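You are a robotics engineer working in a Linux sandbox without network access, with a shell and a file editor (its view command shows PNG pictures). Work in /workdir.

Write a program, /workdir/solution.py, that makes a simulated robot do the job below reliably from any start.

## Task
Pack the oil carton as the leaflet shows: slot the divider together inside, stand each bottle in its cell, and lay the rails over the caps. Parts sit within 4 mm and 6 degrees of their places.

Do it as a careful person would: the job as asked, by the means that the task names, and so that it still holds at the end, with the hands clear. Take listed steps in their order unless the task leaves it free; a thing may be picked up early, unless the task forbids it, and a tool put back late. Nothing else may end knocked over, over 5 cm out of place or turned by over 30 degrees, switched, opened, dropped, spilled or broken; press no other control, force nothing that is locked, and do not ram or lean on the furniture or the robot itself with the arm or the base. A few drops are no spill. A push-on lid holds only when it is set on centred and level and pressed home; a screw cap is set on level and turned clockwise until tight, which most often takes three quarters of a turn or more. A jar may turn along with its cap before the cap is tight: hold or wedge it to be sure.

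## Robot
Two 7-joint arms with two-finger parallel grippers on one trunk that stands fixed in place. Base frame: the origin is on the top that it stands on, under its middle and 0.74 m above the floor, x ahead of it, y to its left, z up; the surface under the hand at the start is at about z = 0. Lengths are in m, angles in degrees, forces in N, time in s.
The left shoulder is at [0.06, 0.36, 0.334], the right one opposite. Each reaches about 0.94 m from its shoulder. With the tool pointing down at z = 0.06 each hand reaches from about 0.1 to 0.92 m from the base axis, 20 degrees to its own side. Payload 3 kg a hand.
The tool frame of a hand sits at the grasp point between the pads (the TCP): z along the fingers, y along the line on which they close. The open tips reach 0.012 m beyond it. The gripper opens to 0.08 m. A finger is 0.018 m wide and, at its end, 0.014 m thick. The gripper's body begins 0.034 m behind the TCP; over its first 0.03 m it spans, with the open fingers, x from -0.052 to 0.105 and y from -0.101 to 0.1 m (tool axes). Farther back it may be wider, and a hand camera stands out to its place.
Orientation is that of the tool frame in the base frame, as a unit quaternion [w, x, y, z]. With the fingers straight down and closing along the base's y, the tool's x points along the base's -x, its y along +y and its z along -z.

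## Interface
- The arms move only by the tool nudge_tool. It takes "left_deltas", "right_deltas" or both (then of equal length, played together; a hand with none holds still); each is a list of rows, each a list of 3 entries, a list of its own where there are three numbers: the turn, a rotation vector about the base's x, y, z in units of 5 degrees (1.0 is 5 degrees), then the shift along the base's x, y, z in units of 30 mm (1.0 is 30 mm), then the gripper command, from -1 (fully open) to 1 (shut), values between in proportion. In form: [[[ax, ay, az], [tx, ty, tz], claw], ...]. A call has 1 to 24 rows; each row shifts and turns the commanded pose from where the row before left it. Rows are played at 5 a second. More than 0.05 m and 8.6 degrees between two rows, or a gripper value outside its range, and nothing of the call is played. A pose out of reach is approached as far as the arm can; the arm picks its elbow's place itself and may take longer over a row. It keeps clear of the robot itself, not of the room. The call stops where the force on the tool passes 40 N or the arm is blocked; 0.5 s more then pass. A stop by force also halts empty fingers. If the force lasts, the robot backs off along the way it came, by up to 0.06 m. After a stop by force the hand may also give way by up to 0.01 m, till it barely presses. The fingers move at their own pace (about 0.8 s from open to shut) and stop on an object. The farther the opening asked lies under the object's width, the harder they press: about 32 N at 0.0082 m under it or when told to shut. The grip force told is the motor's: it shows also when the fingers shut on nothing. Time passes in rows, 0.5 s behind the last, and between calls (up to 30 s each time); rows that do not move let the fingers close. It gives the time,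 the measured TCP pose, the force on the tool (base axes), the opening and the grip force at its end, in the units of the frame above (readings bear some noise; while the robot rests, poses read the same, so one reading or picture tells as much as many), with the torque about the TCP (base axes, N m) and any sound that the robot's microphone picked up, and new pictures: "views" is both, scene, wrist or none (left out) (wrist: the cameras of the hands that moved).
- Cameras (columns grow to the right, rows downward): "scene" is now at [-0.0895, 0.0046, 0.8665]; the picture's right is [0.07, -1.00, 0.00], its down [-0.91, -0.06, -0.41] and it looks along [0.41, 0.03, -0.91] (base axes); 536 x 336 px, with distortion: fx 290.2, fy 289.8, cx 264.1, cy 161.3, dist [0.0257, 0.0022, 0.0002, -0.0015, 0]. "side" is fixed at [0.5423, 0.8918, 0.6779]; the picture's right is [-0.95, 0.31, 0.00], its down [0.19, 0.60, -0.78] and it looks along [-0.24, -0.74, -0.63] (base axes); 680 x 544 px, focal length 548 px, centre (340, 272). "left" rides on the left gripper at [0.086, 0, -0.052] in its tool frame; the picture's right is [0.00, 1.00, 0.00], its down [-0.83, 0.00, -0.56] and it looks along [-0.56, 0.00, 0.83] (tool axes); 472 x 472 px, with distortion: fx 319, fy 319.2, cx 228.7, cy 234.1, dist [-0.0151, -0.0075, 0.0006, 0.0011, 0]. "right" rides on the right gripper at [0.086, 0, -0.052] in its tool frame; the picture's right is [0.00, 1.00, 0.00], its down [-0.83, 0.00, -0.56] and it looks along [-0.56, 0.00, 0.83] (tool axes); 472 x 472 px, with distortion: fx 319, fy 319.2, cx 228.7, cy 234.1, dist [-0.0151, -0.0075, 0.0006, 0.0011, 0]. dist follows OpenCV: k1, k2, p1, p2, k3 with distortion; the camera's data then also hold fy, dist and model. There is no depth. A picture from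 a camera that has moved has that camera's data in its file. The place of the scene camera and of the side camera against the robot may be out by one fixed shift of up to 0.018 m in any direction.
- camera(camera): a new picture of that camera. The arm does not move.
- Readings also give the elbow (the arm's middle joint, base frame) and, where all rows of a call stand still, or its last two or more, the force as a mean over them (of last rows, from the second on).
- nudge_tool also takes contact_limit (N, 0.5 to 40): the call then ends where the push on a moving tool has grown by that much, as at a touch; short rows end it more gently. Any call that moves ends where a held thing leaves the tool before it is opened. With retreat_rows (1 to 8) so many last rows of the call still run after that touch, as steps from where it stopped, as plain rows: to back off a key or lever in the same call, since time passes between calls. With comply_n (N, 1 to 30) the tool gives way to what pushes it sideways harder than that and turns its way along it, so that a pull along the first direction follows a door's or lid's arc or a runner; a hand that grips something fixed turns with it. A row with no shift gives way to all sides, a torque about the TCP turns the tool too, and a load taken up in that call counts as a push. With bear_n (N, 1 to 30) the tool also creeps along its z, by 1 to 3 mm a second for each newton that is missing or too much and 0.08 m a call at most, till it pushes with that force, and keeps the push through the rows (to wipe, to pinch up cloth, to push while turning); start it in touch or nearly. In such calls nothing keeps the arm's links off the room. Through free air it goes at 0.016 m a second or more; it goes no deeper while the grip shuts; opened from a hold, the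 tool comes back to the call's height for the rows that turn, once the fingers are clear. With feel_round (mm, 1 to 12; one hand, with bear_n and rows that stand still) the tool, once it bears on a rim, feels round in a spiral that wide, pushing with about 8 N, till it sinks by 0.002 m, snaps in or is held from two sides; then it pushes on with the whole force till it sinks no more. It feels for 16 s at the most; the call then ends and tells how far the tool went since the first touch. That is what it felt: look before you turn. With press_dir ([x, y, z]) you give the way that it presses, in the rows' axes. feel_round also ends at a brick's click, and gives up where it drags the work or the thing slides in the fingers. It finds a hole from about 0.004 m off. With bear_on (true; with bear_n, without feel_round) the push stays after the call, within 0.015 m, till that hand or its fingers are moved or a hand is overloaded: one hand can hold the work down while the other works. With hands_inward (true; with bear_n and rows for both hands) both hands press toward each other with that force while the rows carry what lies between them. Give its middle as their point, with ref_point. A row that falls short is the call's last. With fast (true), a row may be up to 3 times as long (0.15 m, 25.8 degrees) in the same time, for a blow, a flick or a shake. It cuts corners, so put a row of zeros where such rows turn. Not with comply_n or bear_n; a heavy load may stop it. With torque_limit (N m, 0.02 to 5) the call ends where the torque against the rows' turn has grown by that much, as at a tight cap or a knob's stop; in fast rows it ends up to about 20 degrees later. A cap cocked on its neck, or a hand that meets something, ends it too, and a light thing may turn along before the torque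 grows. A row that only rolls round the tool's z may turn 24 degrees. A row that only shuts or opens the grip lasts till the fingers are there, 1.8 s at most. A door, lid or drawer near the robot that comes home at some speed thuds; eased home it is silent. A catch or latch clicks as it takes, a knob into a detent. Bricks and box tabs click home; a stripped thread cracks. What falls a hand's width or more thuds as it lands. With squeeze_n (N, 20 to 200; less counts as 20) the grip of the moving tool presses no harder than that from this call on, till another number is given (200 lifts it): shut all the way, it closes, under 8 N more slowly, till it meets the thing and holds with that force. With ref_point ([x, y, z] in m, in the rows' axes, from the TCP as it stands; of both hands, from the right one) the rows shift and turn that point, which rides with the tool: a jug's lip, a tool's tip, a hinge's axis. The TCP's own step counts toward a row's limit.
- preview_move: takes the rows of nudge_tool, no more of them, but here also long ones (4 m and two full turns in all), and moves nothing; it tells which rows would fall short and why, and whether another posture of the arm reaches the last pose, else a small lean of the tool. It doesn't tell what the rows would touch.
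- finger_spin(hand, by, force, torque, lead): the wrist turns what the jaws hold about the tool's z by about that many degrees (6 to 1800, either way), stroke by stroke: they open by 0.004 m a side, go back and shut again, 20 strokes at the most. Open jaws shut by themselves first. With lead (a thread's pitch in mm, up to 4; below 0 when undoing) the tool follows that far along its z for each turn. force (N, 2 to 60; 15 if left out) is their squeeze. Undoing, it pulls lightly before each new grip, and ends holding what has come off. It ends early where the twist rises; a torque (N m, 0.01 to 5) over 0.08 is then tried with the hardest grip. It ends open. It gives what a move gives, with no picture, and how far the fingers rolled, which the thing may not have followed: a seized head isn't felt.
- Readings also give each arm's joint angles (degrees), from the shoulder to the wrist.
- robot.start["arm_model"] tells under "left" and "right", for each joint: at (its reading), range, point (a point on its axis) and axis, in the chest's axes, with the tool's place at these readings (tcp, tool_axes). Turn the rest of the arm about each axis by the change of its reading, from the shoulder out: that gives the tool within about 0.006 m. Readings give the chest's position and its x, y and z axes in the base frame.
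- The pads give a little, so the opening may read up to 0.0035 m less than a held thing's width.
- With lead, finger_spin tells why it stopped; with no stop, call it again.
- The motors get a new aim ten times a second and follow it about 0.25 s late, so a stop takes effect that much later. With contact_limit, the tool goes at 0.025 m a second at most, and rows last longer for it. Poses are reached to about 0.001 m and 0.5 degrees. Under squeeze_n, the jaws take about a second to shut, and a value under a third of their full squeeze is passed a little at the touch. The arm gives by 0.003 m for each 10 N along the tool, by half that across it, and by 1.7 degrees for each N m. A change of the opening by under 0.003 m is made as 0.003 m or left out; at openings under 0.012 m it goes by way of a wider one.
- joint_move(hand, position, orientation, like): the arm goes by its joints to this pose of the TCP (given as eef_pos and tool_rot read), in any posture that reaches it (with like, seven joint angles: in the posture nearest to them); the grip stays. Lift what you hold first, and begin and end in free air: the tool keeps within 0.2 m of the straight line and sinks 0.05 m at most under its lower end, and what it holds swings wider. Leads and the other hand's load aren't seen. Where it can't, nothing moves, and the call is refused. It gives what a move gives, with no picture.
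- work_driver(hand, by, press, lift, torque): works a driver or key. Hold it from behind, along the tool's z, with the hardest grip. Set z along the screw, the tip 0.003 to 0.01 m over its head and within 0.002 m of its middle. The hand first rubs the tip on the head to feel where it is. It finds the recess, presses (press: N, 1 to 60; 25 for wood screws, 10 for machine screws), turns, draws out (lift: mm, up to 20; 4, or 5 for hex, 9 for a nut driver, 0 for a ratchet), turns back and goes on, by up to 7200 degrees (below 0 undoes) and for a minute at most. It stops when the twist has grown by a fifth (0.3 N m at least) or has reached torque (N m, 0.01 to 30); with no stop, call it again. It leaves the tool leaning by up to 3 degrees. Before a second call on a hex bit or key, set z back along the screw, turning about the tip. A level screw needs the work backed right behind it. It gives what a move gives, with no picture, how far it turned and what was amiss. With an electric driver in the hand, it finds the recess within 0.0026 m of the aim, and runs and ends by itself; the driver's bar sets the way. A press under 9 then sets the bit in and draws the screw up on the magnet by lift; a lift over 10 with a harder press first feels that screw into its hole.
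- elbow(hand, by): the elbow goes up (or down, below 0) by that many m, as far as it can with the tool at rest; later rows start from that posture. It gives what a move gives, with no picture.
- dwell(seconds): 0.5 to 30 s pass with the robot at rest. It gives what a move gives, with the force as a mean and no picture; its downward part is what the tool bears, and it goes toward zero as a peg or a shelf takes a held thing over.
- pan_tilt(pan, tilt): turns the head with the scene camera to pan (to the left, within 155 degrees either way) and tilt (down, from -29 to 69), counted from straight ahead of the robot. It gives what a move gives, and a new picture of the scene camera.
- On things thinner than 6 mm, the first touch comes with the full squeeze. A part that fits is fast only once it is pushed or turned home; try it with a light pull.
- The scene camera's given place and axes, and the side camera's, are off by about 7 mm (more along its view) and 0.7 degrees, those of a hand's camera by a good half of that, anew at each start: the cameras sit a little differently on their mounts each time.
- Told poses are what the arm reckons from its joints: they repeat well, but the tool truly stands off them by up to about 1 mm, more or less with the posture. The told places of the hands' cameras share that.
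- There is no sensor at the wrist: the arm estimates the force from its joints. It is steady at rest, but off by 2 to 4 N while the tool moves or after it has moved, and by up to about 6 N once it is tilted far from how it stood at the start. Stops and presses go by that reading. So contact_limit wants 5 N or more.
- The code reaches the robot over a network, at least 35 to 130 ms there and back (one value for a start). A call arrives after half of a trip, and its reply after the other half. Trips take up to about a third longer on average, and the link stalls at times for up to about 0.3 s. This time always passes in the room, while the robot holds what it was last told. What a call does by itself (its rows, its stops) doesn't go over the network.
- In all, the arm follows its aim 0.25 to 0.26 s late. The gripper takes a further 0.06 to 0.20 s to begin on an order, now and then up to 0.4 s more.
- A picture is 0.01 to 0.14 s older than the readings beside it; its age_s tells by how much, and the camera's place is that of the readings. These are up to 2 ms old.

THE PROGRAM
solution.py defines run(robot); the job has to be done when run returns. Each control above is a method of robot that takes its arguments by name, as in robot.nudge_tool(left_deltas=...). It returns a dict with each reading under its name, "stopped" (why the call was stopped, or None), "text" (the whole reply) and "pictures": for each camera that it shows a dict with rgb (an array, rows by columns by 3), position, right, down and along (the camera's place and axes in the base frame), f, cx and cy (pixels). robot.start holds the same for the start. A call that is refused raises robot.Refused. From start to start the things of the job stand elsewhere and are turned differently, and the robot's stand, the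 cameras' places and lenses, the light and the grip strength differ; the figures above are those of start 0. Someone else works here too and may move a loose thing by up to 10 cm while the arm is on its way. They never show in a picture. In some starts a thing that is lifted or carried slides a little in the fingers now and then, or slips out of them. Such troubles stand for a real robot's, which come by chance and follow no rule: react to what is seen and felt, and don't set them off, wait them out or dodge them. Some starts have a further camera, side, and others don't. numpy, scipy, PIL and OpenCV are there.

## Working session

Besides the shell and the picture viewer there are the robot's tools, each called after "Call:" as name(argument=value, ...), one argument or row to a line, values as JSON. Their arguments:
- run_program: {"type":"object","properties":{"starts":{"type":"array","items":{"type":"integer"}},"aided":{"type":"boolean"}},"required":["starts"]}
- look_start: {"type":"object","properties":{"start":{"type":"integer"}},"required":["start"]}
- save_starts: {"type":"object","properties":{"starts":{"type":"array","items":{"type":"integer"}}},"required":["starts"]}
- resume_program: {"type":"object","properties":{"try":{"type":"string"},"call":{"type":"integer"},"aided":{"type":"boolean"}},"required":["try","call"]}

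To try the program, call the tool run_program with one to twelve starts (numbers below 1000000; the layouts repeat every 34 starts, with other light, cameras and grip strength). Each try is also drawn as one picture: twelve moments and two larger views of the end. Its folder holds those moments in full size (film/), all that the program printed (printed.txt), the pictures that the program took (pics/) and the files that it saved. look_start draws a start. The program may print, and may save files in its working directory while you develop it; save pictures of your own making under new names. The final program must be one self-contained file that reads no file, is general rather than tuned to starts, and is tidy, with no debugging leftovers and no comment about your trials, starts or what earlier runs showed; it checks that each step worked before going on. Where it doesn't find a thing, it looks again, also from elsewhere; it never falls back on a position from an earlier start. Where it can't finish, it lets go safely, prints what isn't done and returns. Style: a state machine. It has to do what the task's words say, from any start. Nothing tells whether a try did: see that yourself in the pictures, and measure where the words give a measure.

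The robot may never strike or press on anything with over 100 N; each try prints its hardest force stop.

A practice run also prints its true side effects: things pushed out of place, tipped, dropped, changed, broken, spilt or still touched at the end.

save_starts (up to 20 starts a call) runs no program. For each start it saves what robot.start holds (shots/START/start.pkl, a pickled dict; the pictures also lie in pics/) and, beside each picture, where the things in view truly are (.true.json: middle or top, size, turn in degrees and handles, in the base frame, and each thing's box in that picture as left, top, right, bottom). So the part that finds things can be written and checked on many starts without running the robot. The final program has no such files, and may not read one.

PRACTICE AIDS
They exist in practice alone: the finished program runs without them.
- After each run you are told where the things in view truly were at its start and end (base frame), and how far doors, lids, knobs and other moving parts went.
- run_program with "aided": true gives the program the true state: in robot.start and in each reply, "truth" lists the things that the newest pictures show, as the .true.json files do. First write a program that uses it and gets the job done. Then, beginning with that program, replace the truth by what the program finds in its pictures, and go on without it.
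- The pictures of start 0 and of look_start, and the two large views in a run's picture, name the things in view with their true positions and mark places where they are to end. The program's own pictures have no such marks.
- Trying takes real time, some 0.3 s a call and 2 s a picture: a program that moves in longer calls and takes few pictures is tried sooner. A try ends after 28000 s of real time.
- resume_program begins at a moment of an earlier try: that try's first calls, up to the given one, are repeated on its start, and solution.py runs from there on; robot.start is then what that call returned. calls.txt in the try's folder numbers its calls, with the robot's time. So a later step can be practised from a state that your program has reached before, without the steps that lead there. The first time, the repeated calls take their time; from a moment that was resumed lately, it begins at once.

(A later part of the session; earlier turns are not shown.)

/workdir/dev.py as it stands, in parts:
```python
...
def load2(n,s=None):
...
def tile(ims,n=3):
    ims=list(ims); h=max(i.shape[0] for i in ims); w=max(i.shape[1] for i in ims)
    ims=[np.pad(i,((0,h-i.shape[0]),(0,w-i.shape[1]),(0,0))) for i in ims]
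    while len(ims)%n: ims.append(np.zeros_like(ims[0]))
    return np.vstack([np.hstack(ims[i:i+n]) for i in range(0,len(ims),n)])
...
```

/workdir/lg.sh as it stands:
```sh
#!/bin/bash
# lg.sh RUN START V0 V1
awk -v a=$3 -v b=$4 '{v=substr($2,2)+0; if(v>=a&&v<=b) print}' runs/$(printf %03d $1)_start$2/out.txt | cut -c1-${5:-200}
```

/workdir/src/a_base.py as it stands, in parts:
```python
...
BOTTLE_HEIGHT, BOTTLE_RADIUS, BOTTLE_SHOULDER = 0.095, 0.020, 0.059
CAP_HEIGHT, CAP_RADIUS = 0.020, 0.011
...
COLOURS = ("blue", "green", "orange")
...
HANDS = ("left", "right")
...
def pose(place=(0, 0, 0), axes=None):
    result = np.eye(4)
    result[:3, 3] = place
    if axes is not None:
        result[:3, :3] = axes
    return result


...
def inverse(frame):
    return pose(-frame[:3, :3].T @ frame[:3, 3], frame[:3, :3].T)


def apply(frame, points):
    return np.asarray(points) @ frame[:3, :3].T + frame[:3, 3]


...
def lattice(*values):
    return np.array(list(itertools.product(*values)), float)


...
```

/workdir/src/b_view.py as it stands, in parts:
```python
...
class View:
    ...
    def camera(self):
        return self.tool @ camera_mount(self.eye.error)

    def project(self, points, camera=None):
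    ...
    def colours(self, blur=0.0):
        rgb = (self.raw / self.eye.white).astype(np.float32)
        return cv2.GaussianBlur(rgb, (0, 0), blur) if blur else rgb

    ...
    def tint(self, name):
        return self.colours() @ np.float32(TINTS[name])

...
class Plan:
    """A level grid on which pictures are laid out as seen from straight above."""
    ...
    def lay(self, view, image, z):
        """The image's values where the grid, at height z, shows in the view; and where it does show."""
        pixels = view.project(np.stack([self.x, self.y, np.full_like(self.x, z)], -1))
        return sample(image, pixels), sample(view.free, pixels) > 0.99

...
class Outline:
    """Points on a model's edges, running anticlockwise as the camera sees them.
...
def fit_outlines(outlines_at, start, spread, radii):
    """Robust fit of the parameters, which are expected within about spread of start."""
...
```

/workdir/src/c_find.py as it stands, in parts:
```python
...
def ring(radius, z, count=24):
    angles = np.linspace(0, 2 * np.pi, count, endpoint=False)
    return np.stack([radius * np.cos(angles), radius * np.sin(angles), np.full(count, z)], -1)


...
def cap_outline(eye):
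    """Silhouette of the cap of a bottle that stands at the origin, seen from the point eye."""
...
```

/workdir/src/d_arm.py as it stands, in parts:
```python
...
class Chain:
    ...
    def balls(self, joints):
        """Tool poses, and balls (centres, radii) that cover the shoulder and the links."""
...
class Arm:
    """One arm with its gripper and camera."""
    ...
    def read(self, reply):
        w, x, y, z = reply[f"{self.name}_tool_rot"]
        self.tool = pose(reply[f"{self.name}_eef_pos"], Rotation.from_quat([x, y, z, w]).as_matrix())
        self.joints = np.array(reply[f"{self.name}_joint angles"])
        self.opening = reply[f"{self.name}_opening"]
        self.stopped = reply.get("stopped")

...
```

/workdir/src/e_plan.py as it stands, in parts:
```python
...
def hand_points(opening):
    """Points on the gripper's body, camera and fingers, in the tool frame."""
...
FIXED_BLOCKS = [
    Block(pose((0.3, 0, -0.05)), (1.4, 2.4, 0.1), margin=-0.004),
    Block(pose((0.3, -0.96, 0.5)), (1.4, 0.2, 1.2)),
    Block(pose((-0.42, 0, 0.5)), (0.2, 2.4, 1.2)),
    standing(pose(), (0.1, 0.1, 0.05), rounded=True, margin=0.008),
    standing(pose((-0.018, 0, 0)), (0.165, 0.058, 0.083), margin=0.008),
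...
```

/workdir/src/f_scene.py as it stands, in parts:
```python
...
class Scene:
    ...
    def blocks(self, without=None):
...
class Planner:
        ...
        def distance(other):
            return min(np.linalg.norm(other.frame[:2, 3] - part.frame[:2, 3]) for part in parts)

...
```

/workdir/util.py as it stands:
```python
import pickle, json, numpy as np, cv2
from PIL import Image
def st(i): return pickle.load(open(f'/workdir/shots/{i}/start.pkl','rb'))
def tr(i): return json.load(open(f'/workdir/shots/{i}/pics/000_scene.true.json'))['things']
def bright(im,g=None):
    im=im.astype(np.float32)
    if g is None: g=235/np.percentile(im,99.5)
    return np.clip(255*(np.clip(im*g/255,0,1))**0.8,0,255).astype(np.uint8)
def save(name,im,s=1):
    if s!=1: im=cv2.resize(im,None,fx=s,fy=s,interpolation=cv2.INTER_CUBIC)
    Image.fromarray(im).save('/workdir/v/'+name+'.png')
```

View /workdir/v/a.png

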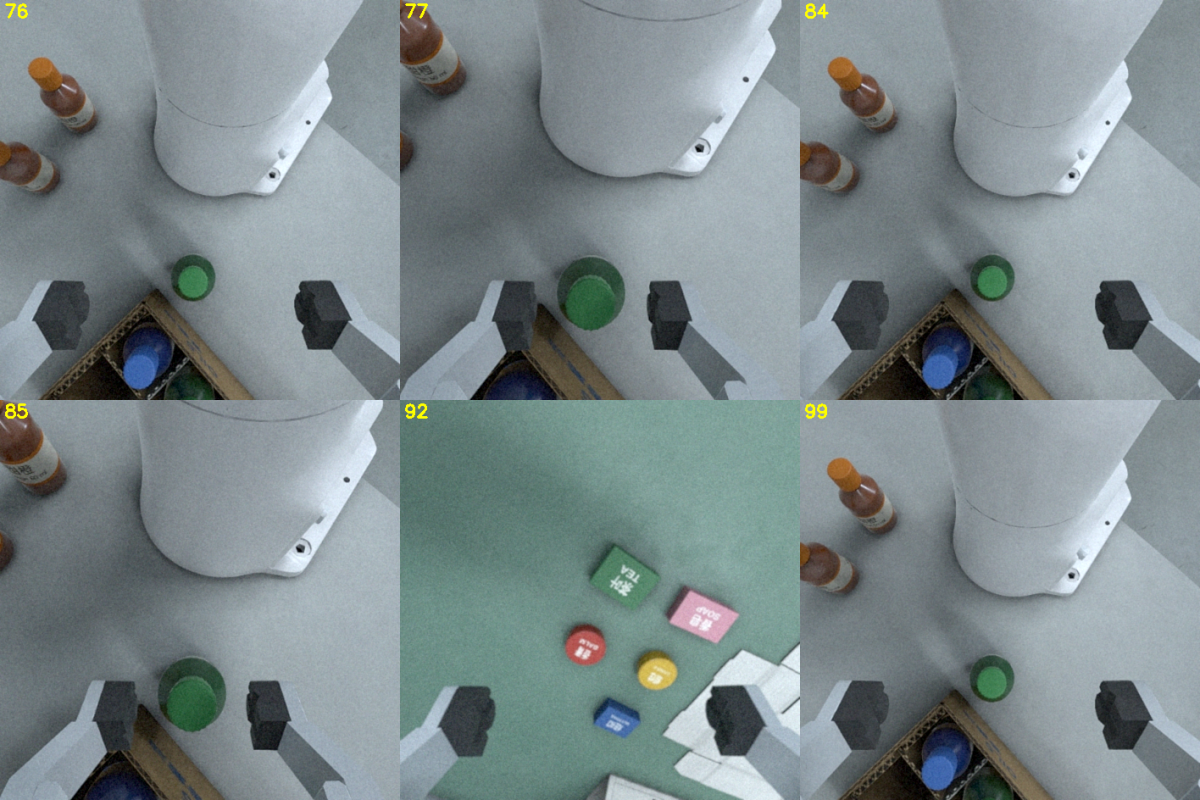

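```bash
cd /workdir && export OMP_NUM_THREADS=1 && cat > t6.py <<'E'
from dev import *
def scene_at(run,s,vi):
    V,D=load2(run,s); m=D['views'][vi]; K=D['keep']['scene'][0]
    class R: start=st(s%34)
    arms=[Arm(R,h) for h in HANDS]; sc=Scene(); sc.leaflet=K['leaflet']; sc.carton=m['carton']; sc.rack=K['rack']; sc.wall=K['wall']
    for sl,f in zip(sc.slots,m['filled']): sl.filled=f
    return V,D,arms,sc
if __name__=='__main__':
  for run,s,vi,calls in ((13,130,77,(291,292)),(13,132,107,None)):
    V,D,arms,sc=scene_at(run,s,vi)
    if calls is None: calls=[c for c,n,k,r in D['log'] if 'blocked' in str(r.get('stopped'))]; calls=[calls[0]-1,calls[0]]
    for c,n,k,r in D['log']:
        if c in calls:
            print(c,n,np.array(r['right_eef_pos']),r['right_ft_force'],r['right_ft_torque'],r['right_joint angles'],r.get('stopped'))
            a=arms[1]; a.read(r)
    tool=a.tool; print('tool x',tool[:3,0],'z',tool[:3,2])
    def box(lo,hi,st=0.003): return lattice(*(np.linspace(l,h,int((h-l)/st)+2) for l,h in zip(lo,hi)))
    for name,pts in (('sparse',hand_points(0.042)),('body',box((-0.021,-0.1,-0.11),(0.021,0.1,-0.034))),('back',box((-0.053,-0.018,-0.082),(-0.02,0.018,-0.044))),('cam',box((0.02,-0.019,-0.085),(0.113,0.019,-0.044)))):
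        w=apply(tool,pts); d=[(b.distance(w).min()+b.margin,i) for i,b in enumerate(FIXED_BLOCKS+sc.blocks())]; d.sort()
        print(name,[(round(x*1000,1),(FIXED_BLOCKS+sc.blocks())[i].frame[:3,3]) for x,i in d[:2]])
    t,cen,rad=a.chain.balls(a.joints)
    print('balls',[(k,round(1000*min((b.distance(cen[0,k:k+1])[0]+b.margin-rad[k]) for b in FIXED_BLOCKS+sc.blocks()))) for k in range(5,17)])
    print('own',[(k,round(1000*min(np.linalg.norm(cen[0,k]-cen[0,j])-rad[k]-rad[j] for j in range(5)))) for k in range(9,17)])
E
python t6.py; ./lg.sh 13 132 103 112 240
```

```text
291 nudge_tool [ 0.19 -0.27  0.11] [-0.1, 0.0, 1.6] [-0.1, -0.18, 0.11] [29.6, -8.1, 10.6, 169.2, -2.6, 63.3, -3.5] None
292 nudge_tool [ 0.19 -0.27  0.09] [0.6, -0.7, 3.8] [0.12, -0.15, -0.04] [29.0, -2.6, 10.6, 168.9, -4.0, 58.0, -2.1] stopped in row 4 (right hand): the force on the tool changed by as much as was asked; the commanded pose now lies on the row's line, as far along as the tool got
tool x [-0.5 -0.5  0.7] z [-0.5  -0.49 -0.71]
sparse [(np.float64(7.5), array([ 0.25, -0.25,  0.05])), (np.float64(8.4), array([ 0.24, -0.18,  0.04]))]
body [(np.float64(5.1), array([ 0.25, -0.25,  0.05])), (np.float64(23.5), array([ 0.3 , -0.28,  0.04]))]
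back [(np.float64(-0.1), array([ 0.26, -0.2 ,  0.05])), (np.float64(7.5), array([ 0.25, -0.25,  0.05]))]
cam [(np.float64(38.4), array([ 0.06, -0.36,  0.15])), (np.float64(48.5), array([ 0.25, -0.25,  0.05]))]
balls [(5, 286), (6, 230), (7, 251), (8, 190), (9, 138), (10, 108), (11, 123), (12, 112), (13, 115), (14, 47), (15, 87), (16, 122)]
own [(9, 80), (10, 91), (11, 128), (12, 110), (13, 99), (14, 174), (15, 191), (16, 214)]
385 nudge_tool [ 0.45 -0.45  0.19] [0.0, 0.3, -1.0] [-0.37, 0.02, 0.36] [0.4, 22.7, -4.5, 115.2, -15.8, 99.9, -14.1] None
386 nudge_tool [ 0.46 -0.45  0.17] [-0.3, 0.2, -0.6] [-0.44, -0.15, 0.39] [0.2, 24.6, -4.5, 114.7, -15.6, 96.9, -13.5] stopped in row 4 (right hand): the arm was blocked (hand on something outside); the commanded pose is now the measured one
tool x [-0.51 -0.13  0.85] z [-0.82 -0.23 -0.53]
sparse [(np.float64(101.7), array([ 0.62, -0.06,  0.12])), (np.float64(136.3), array([ 0.38, -0.18,  0.04]))]
body [(np.float64(103.3), array([ 0.62, -0.06,  0.12])), (np.float64(136.3), array([ 0.38, -0.18,  0.04]))]
back [(np.float64(143.7), array([ 0.62, -0.06,  0.12])), (np.float64(147.4), array([ 0.3 ,  0.  , -0.05]))]
cam [(np.float64(183.5), array([ 0.62, -0.06,  0.12])), (np.float64(209.5), array([ 0.3 ,  0.  , -0.05]))]
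balls [(5, 254), (6, 253), (7, 314), (8, 264), (9, 215), (10, 165), (11, 109), (12, 111), (13, 76), (14, 106), (15, 85), (16, 44)]
own [(9, 201), (10, 268), (11, 351), (12, 341), (13, 339), (14, 399), (15, 422), (16, 449)]
#371 v103 carton True [-0.06  0.2  -0.  ] 1.0 [-0.06  0.21 -0.  ] 1.0 [0.09 0.12 0.07]
#371 v103 sight orange 0.96 [-0.27  0.36  0.  ] [ 0.  0. -0.]
#371 v103 -- CHOOSE
#371 v103 plan orange right 11.0 hold 6 [ 191.06 -346.21] [  9. -17.   3. 164.  -3.  93.  -3.] [ 0.45 -0.45]
#374 v104 sight orange 1.0 [-0.38 -0.52  0.  ] [0. 0. 0.]
#376 v105 sight orange 0.88 [ 0.07 -0.05  0.  ] [0. 0. 0.]
#379 v105 grip [ 0.16 -0.4   0.08] 0.0212
#383 v106 -- SET_DOWN
#384 v107 shifts [0.68 0.03 0.23] 0.96
#384 v107 held 0.96 [0. 0. 0.] [0. 0. 0.] 21.2
#386 v107 NOTE nudge_tool {'stopped': 'stopped in row 4 (right hand): the arm was blocked (hand on something outside); the commanded pose is now the measured one', 'the right wrist leant on something, up to 46 N': '', 'stopped in row 4 (rig
#387 v107 NOTE nudge_tool {'the right wrist leant on something, up to 15 N': ''}
#387 v107 -- PUT_BACK
#389 v107 -- SET_DOWN
#390 v108 shifts [1.19 0.12 0.64] 0.96
#390 v108 held 0.96 [0. 0. 0.] [0. 0. 0.] 21.2
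#395 v108 -- CHOOSE
#395 v108 plan orange right 1.7 hold 0 [ 450. -325.] [  4. -10.   1. 149.   1.  51.   4.] slot
#398 v109 sight orange 1.0 [-0.52  0.72  0.  ] [0. 0. 0.]
#400 v110 sight orange 0.98 [ 0.21 -0.    0.  ] [0. 0. 0.]
#403 v110 grip [ 0.07 -0.12  0.01] 0.0216
#407 v111 -- INSERT
#408 v112 shifts [0.57 0.02 0.72] 1.0
#408 v112 held 1.0 [0. 0. 0.] [0. 0. 0.] 21.6
#408 v112 carton True [ 0.24  0.31 -0.01] 1.0 [ 0.24  0.32 -0.01] 1.0 [0.09 0.11 0.09]
#410 v112 at seat [-0.07  0.33  0.87] [-0.07 -0.03 -0.04]
```

```bash
cd /workdir && export OMP_NUM_THREADS=1 && cat > t3.py <<'E'
from dev import *
ims=[]
for s in map(int,sys.argv[2:]):
    V,D=load2(int(sys.argv[1]),s); P=Plan((-0.15,-0.95),(0.95,0.95),0.003); K=D['keep']['scene'][0]
    tot=np.zeros(P.x.shape+(3,)); n=np.zeros(P.x.shape)
    for i in range(6):
        v=V[i]; val,sh=P.lay(v,v.colours(),0); tot+=val*sh[...,None]; n+=sh
    im=np.uint8(np.clip(tot/np.maximum(n,1)[...,None]*170,0,255)); im=np.ascontiguousarray(im.transpose(1,0,2)[::-1,::-1])
    px=lambda p:(int((0.95-p[1])/0.003),int((0.95-p[0])/0.003))
    cv2.line(im,px((K['wall'],-0.9)),px((K['wall'],-0.6)),(255,0,0),1); l=K['leaflet']
    cv2.line(im,px((l[0],l[1]-0.21)),px((l[0],l[1]+0.21)),(255,0,0),1)
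    for k,f in K['loose']:
        if k=='rail': cv2.line(im,px(apply(f,(-0.095,0,0))),px(apply(f,(0.095,0,0))),(255,0,255),1)
    cv2.putText(im,str(s),(5,20),0,0.6,(255,255,0),2); ims.append(im); print(s,K['leaflet'],K['wall'])
save('a',tile(ims,2))
E
python t3.py 13 132 130 127 125 126 124
```

```text
132 [ 0.52 -0.06] 0.7560000000000001
130 [ 0.52 -0.16] 0.7560000000000001
127 [0.52 0.07] 0.7420000000000001
125 [0.5  0.01] 0.7500000000000001
126 [0.53 0.05] 0.7480000000000001
124 [0.51 0.13] 0.7520000000000001
```

View /workdir/v/a.png

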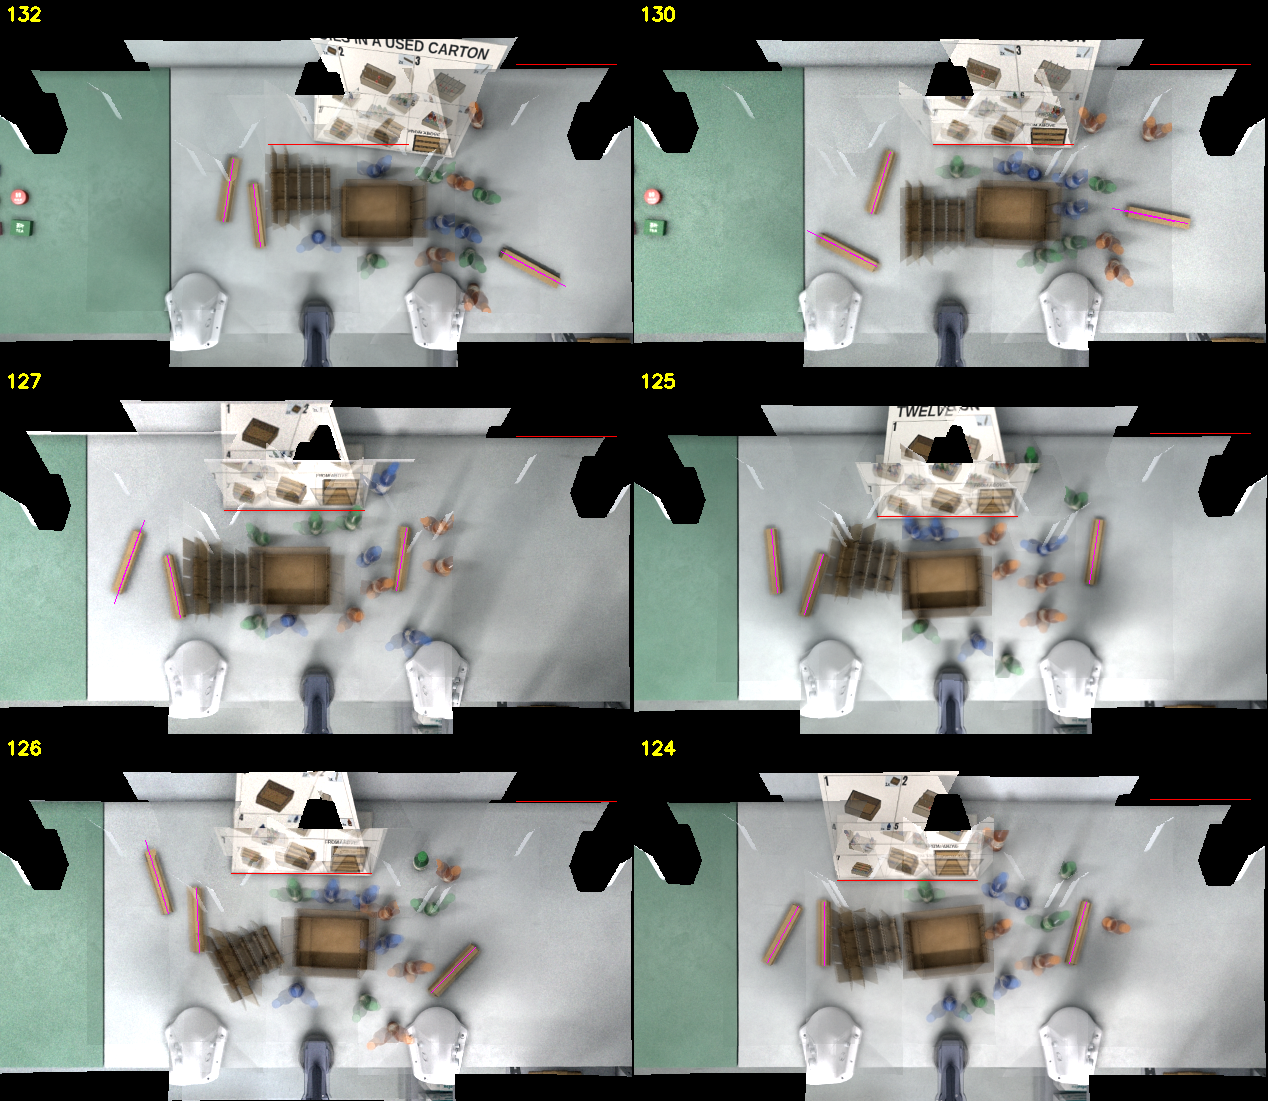

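```bash
cd /workdir && export OMP_NUM_THREADS=1 && cat > t7.py <<'E'
from dev import *
ims=[]
for s in (132,124):
    V,D=load2(13,s)
    for i in (1,2,4):
        ims.append(cv2.resize(np.uint8(np.clip(V[i].colours()*130,0,255)),(400,400),interpolation=cv2.INTER_AREA))
save('a',tile(ims,3))
E
python t7.py; ./lg.sh 13 127 122 143 150 | grep -v "find_carton\|LOCATE"; ./lg.sh 13 128 107 116 170
```

```text
#449 v122 shifts [0.04 0.04 0.29] 0.9
#449 v122 held 0.9 [0. 0. 0.] [0. 0. 0.] 30.0
#449 v122 at seat [ 0.09 -0.06  0.54] [0.08 0.17 0.3 ]
#453 v123 carton True [ 0.19 -0.39 -0.03] 0.96 [ 0.2  -0.41 -0.03] 0.96 [0.1  0.09 0.08]
#453 v123 sight rail 0.83 [-0.01 -0.03  0.  ] [0.   0.   0.19]
#453 v123 -- CHOOSE
#453 v123 plan rail left 5.6 hold 0 [401.18 550.01] [-23.  -9.  -6. 154. -12.  42. -39.] slot
#453 v123 route right 2 [ 41.2   7.7  18.8 133.   -9.9  49.  -23. ] [-39.23 -39.02 -10.91 141.14  -7.    77.46 -26.22]
#458 v124 sight rail 0.61 [0.74 0.06 0.  ] [0.   0.   0.05]
#460 v125 sight rail 0.61 [-0.06 -0.08  0.  ] [0.   0.   0.06]
#463 v125 grip [-0.27 -0.36  0.26] 0.0299
#467 v126 -- INSERT
#468 v127 shifts [0.09 0.12 0.52] 0.7
#468 v127 held 0.7 [0. 0. 0.] [0. 0. 0.] 29.9
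#468 v127 carton True [0.15 0.59 0.11] 0.72 [0.16 0.65 0.16] 0.72 [0.34 0.15 0.19]
#472 v128 shifts [0.14 0.4  0.67] 0.6
#472 v128 held 0.6 [0. 0. 0.] [0. 0. 0.] 29.9
#472 v128 at seat [-0.08  0.13  0.56] [-0.26 -0.19 -0.02]
#476 v129 carton True [0.02 0.39 0.09] 0.88 [0.03 0.44 0.11] 0.9 [0.11 0.15 0.11]
#476 v129 sight rail 0.59 [ 0.36 -0.01  1.78] [ 0.22  1.33 -0.15]
#476 v129 -- CHOOSE
#476 v129 plan rail left 6.2 hold 0 [365.3  562.95] [-28. -13.  -6. 159. -14.  42. -42.] slot
#479 v130 sight rail 0.17 [ 3.6  -2.23  0.  ] [0.   0.   2.22]
#480 v130 -- SURVEY
#494 v136 survey [313.12  69.8   89.73] [315.02 282.2    0.4 ] [0.52 0.07] 0.742 r
#494 v136 -- CHOOSE
#494 v136 plan rail left 7.8 hold 24 [290.95 426.57] [-12. -24.  -4. 167.  -3.  65.  -1.] slot
#497 v137 sight rail 0.98 [0.43 0.02 0.  ] [0.   0.   0.25]
#499 v138 sight rail 0.95 [ 0.16 -0.26  0.  ] [ 0.    0.   -0.05]
#502 v138 grip [ 0.44  0.31 -0.1 ] 0.03
#506 v139 -- INSERT
#507 v140 shifts [0.04 0.54 0.03] 0.84
#507 v140 held 0.84 [0. 0. 0.] [0. 0. 0.] 30.0
#507 v140 carton False [0.   0.01 0.  ] 0.0 [ 0.01  2.78 -0.2 ] 0.37 [20.    0.32  0.91]
#507 v140 sight rail 0.96 [0.97 0.95 0.  ] [0.   0.   0.75]
#511 v141 shifts [0.07 0.06 0.39] 1.0
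#511 v141 held 1.0 [0. 0. 0.] [0. 0. 0.] 30.0
#511 v141 at seat [-0.3  -0.75  0.86] [ 0.09  0.11 -0.4 ]
#515 v142 carton False [-0.18  0.4   0.11] 0.68 [-0.19  2.77  0.15] 0.64 [0.13 0.27 0.12]
#515 v142 sight rail 0.92 [ 0.75 -1.06  0.  ] [0.   0.   0.04]
#515 v142 sight rail 0.96 [-0.72 -0.55  0.  ] [0.   0.   0.04]
#515 v142 -- CHOOSE
#515 v142 -- INSPECT
#517 v143 overlook [0.   0.57 0.04] 0.86 [20.    0.39  0.83]
#517 v143 sight rail 0.79 [-1.18 -0.22  0.37] [ 0.41 -3.78 -0.13]
#517 v143 sight rail 0.78 [2.98 1.1  5.7 ] [-0.12 -0.42  0.32]
#517 v143 sight rail 0.84 [0.4  0.78 0.  ] [ 0.    0.   -0.14]
#517 v143 sight rail 0.79 [-1.18 -0.22  0.37] [ 0.41 -3.78 -0.13]
#517 v143 BADLY SEATED
#517 v143 sight rail 0.78 [2.98 1.1  5.7 ] [-0.12 -0.42  0.32]
#517 v143 BADLY SEATED
#517 v143 sight rail 0.84 [0.4  0.78 0.  ] [ 0.    0.   -0.14]
#517 v143 -- CHOOSE
#517 v143 NO PLAN rail 1
#517 v143 -- SURVEY
#393 v107 find_carton (array([296.14,  69.57,  84.91]), np.float64(0.95))
#393 v107 -- LOCATE
#393 v107 survey [296.14  69.57  84.91] [319.85 292.3   -1.1 ] [0.54 0.06] 0.748 orrr
#393 v107 -- CHOOSE
#393 v107 plan orange right 11.9 hold 5 [ 109.49 -198.92] [ 53. -26.  16. 165.  10.  85.  -1.] slot
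#397 v108 sight orange 0.82 [ 0.87 -0.52  0.  ] [0. 0. 0.]
#399 v109 sight orange 0.82 [ 0.12 -0.18  0.  ] [0. 0. 0.]
#402 v109 grip [-0.79 -0.66  0.06] 0.0214
#406 v110 -- INSERT
#407 v111 shifts [3.35 0.05 3.29] 1.0
#407 v111 held 1.0 [-3.33  0.05 -2.37] [0.05 2.46 0.02] 21.4
#407 v111 carton True [0.69 0.14 0.02] 0.98 [0.71 0.16 0.02] 0.98 [0.09 0.21 0.08]
#409 v111 at seat [0.28 0.06 1.17] [-0.17 -0.03 -0.02]
#413 v112 carton True [-0.1   0.03 -0.03] 1.0 [-0.11  0.03 -0.04] 1.0 [0.08 0.11 0.07]
#413 v112 sight orange 0.81 [3.77 0.26 0.  ] [ 0.  0. -0.]
#413 v112 BADLY SEATED
#413 v112 -- CHOOSE
#413 v112 plan orange right 5.7 hold 1 [304.32 146.59] [ 50.  12.  14. 123.  -4.  45. -18.] slot
#416 v113 sight orange 1.0 [-0.01  0.15  0.  ] [0. 0. 0.]
#418 v114 sight orange 0.9 [-0.22 -0.2   0.  ] [ 0.  0. -0.]
#421 v114 grip [0.07 0.19 0.8 ] 0.0216
#423 v115 NOTE nudge_tool {'stopped': 'stopped in row 4 (right hand): the held thing left the tool; the commanded pose is now the measured one', 'stopped in row 4 (right 
#423 v115 -- LOST
#423 v115 LOST orange [303.2 145.5 180.2] 0.0
```

View /workdir/v/a.png

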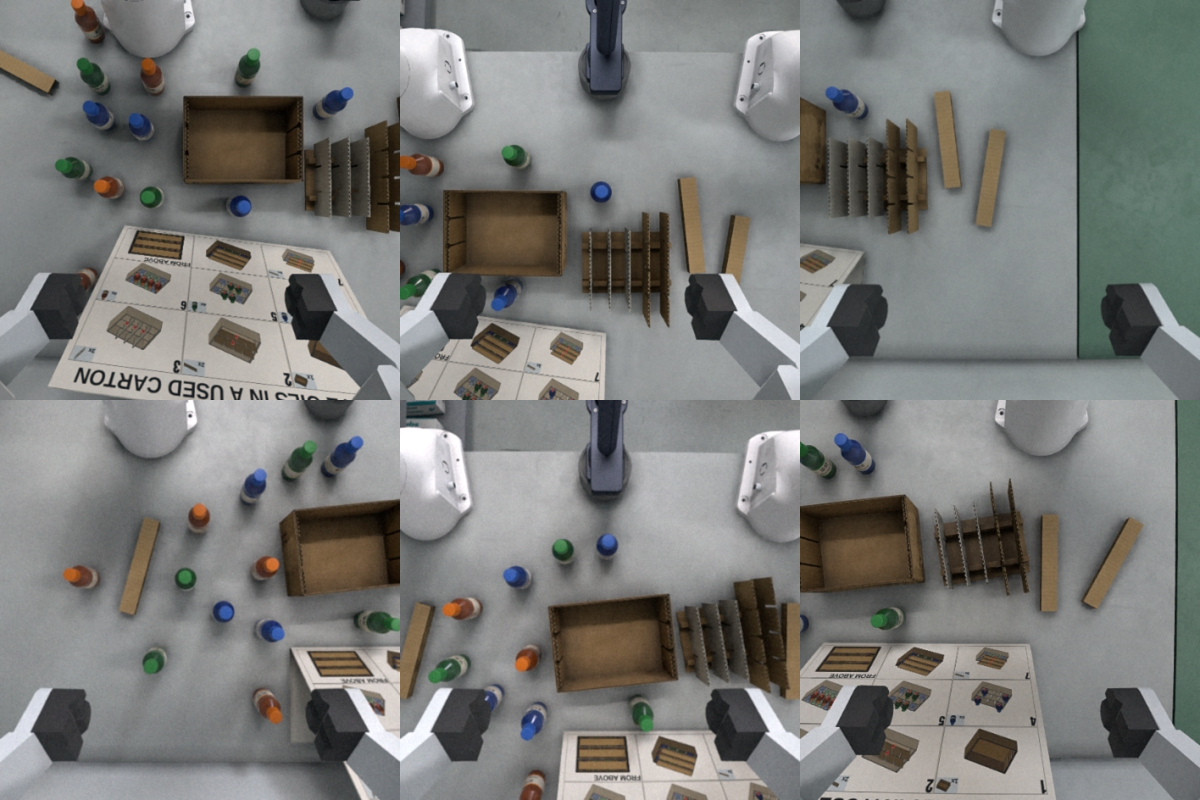

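```bash
cd /workdir && export OMP_NUM_THREADS=1 && cat > t8.py <<'E'
from dev import *
ims=[]
for r,s,i in ((13,128,111),(13,132,117),(12,108,78),(13,129,100)):
    V,D=load2(r,s); j=max(k for k in range(i) if D['views'][k]['state']=='GRASP')
    a,b=V[j],V[i]; print(s,j,i,np.degrees(np.arccos(-a.tool[2,2])).round(),a.opening,b.opening)
    c=np.int32(a.project(apply(a.tool,(0,0,0)))); x0,y0=c[0]-90,c[1]-170
    crop=lambda v:cv2.resize(bright(v.raw)[y0:y0+250,x0:x0+180],None,fx=1.6,fy=1.6,interpolation=cv2.INTER_CUBIC)
    A,B=crop(a),crop(b); d=np.uint8(np.clip(128+1.5*(A.astype(int)-B),0,255)); ims+=[A,B]
save('a',tile(ims,4))
E
python t8.py
```

```text
128 110 111 45.0 0.0214 0.0214
132 116 117 60.0 0.0212 0.0212
108 77 78 45.0 0.0214 0.0214
129 99 100 45.0 0.0215 0.0215
```

View /workdir/v/a.png

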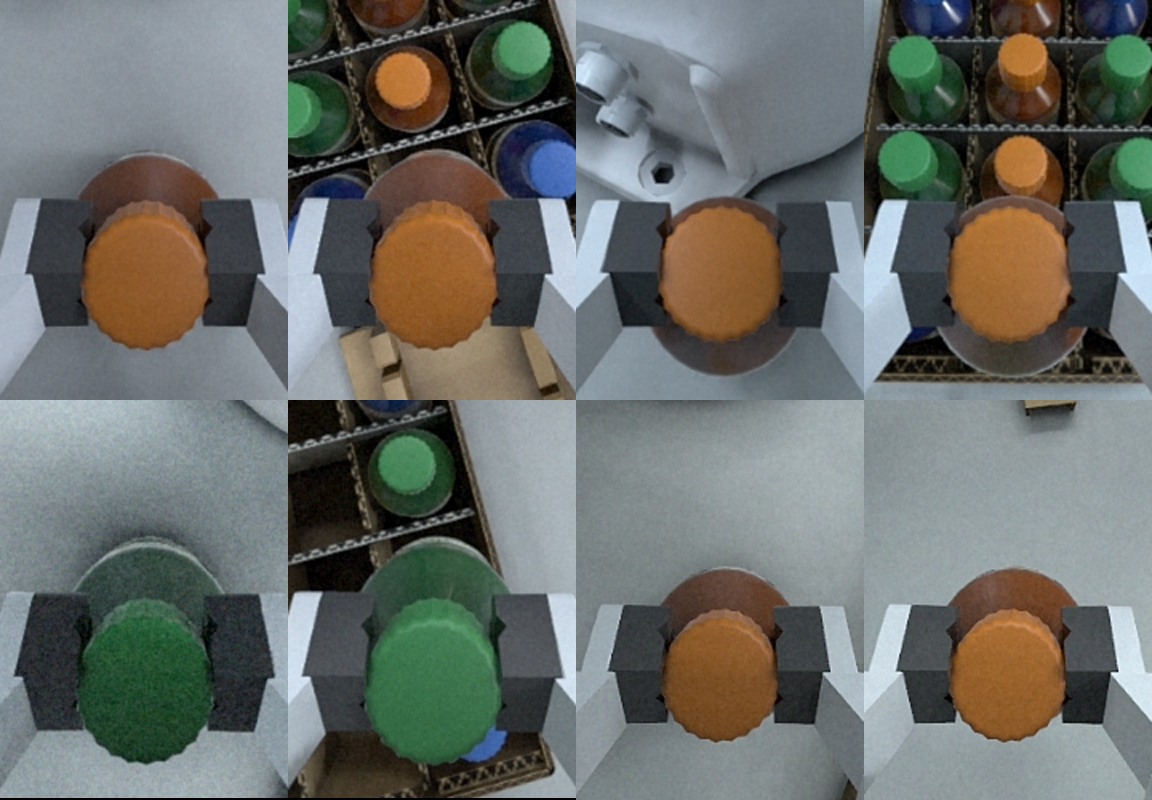

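```bash
cd /workdir && export OMP_NUM_THREADS=1 && cat > t9.py <<'E'
from dev import *
import dev
def capfit(v,kind,ih,radii=(4,2,2)):
    piv=v.tool; tint=v.tint(kind)
    def fr(x): return piv@pose((x[0],x[1],x[2]))@ih
    def outl(x):
        eye=apply(inverse(fr(x)),v.camera[:3,3]); yield Outline(v,tint,*cap_outline(eye),lambda at,p:v.project(apply(fr(at),p)),0.025)
    f=fit_outlines(outl,np.zeros(3),(0.003,0.001,0.003),radii); return f,v.project(apply(fr(f.x),ring(CAP_RADIUS,BOTTLE_HEIGHT)))
rows=[]
for r in (12,13):
  for run in sorted(glob.glob('runs/%03d_start*'%r)):
    s=int(run.split('start')[1]); V,D=load2(r,s); M=D['views']
    for i,m in enumerate(M):
        if m['kind'] in COLOURS and m['state'] in('INSERT','SET_DOWN') and M[i-1]['state']=='GRASP':
            a,b=V[i-1],V[i]; ih=m['in_hand']; f0,p0=capfit(a,m['kind'],ih); f1,p1=capfit(b,m['kind'],ih)
            rows.append((r,s,i,np.degrees(np.arccos(-a.tool[2,2])),np.linalg.norm(p1-p0,axis=1).max(),f0.support,f1.support,*((f1.x-f0.x)*1000),(b.opening-a.opening)*1000))
R=np.array(rows); print(len(R),np.percentile(R[:,4],(50,90,95,99)),np.percentile(R[:,6],(1,5,50)))
print(R[np.argsort(-R[:,4])[:14]]); print(R[np.isin(R[:,1]*1000+R[:,2],(128111,132117,108078,129100))])
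E
python t9.py; grep -h "held" runs/01[23]_*/out.txt | grep -v "\[0. 0. 0.\] \[0. 0. 0.\]" | awk '$NF>20 && $NF<23' | cut -c1-90 | head -30
```

```text
292 [0.34 0.79 0.99 1.48] [0.54 0.74 1.  ]
[[ 13.   133.    90.    10.32   2.27   0.95   0.7    1.56   0.07  -1.38   0.  ]
 [ 12.   116.    82.    45.07   2.1    0.89   1.     0.91   0.12  -0.02  -0.4 ]
 [ 13.   128.    85.    10.33   1.53   1.     0.55  -0.96   0.03   0.84   0.  ]
 [ 12.   113.   114.    30.13   1.48   1.     1.     0.6   -0.1   -0.62   0.  ]
 [ 12.   119.    87.     9.96   1.45   1.     0.55  -0.73  -0.07   0.7    0.  ]
 [ 13.   132.   117.    59.86   1.45   1.     1.     0.33   0.29  -0.4    0.  ]
 [ 12.   118.    69.    60.     1.37   1.     1.     0.56  -0.27  -0.15   0.  ]
 [ 12.   117.   111.    10.15   1.26   1.     1.    -0.94  -0.06   0.74   0.  ]
 [ 13.   133.   100.     0.31   1.25   1.     1.     0.75  -0.02  -0.7    0.  ]
 [ 13.   128.   111.    45.02   1.21   0.94   1.    -0.67  -0.02   0.61   0.  ]
 [ 12.   118.    96.     9.95   1.16   1.     0.5    0.67  -0.12  -0.57   0.  ]
 [ 12.   103.    98.    25.1    1.09   0.95   0.95  -0.46   0.06   0.37   0.  ]
 [ 12.   117.    87.    19.85   1.06   1.     0.91  -0.     0.26   0.12   0.  ]
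 [ 12.   103.    81.    30.18   1.04   1.     0.8   -0.44  -0.21   0.38   0.  ]]
[[ 12.   108.    78.    44.98   0.39   0.85   1.    -0.28   0.05   0.15   0.  ]
 [ 13.   128.   111.    45.02   1.21   0.94   1.    -0.67  -0.02   0.61   0.  ]
 [ 13.   129.   100.    44.79   0.5    0.95   0.95  -0.32  -0.09   0.28   0.  ]
 [ 13.   132.   117.    59.86   1.45   1.     1.     0.33   0.29  -0.4    0.  ]]
#388 v106 held 0.85 [-2.14  0.11  0.12] [0.04 1.29 0.01] 21.5
#290 v78 held 1.0 [ 3.36 -0.05  1.72] [-0.03 -2.58 -0.01] 21.4
#407 v111 held 1.0 [-3.33  0.05 -2.37] [0.05 2.46 0.02] 21.4
#377 v100 held 1.0 [1.95 0.04 0.52] [ 0.06 -1.39  0.02] 21.5
#427 v117 held 0.79 [3.3  0.28 0.8 ] [ 0.02 -1.9   0.  ] 21.2
#215 v60 held 0.77 [ 1.55 -0.18  0.48] [ 0.01 -0.97  0.  ] 21.6
```

```bash
cd /workdir && export OMP_NUM_THREADS=1 && cat > t7.py <<'E'
from dev import *
ims=[]
for f in ('runs/013_start125/film/11*','runs/013_start132/film/11*'):
    im=np.array(Image.open(glob.glob(f)[0]).convert('RGB')); print(im.shape); ims.append(cv2.resize(bright(im),(640,400),interpolation=cv2.INTER_CUBIC))
ims.append(cv2.resize(bright(np.array(Image.open('start0/pics/000_side.png').convert('RGB'))),(640,512)))
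V,D=load2(13,125)
for i in range(120,150):
    v=V[i]; p=v.project(np.array([0.62,-0.2,0.1]))
    if (p>60).all() and (p<400).all(): print(i,p,v.camera[:3,3])
save('a',tile(ims,2))
E
python t7.py
```

```text
(400, 640, 3)
(400, 640, 3)
122 [278.7  376.17] [ 0.42 -0.27  0.55]
128 [163.51 369.03] [ 0.42 -0.27  0.55]
134 [341.62 331.63] [ 0.42 -0.27  0.55]
140 [164.1  369.38] [ 0.42 -0.27  0.55]
146 [240.75 384.85] [ 0.42 -0.27  0.55]
```

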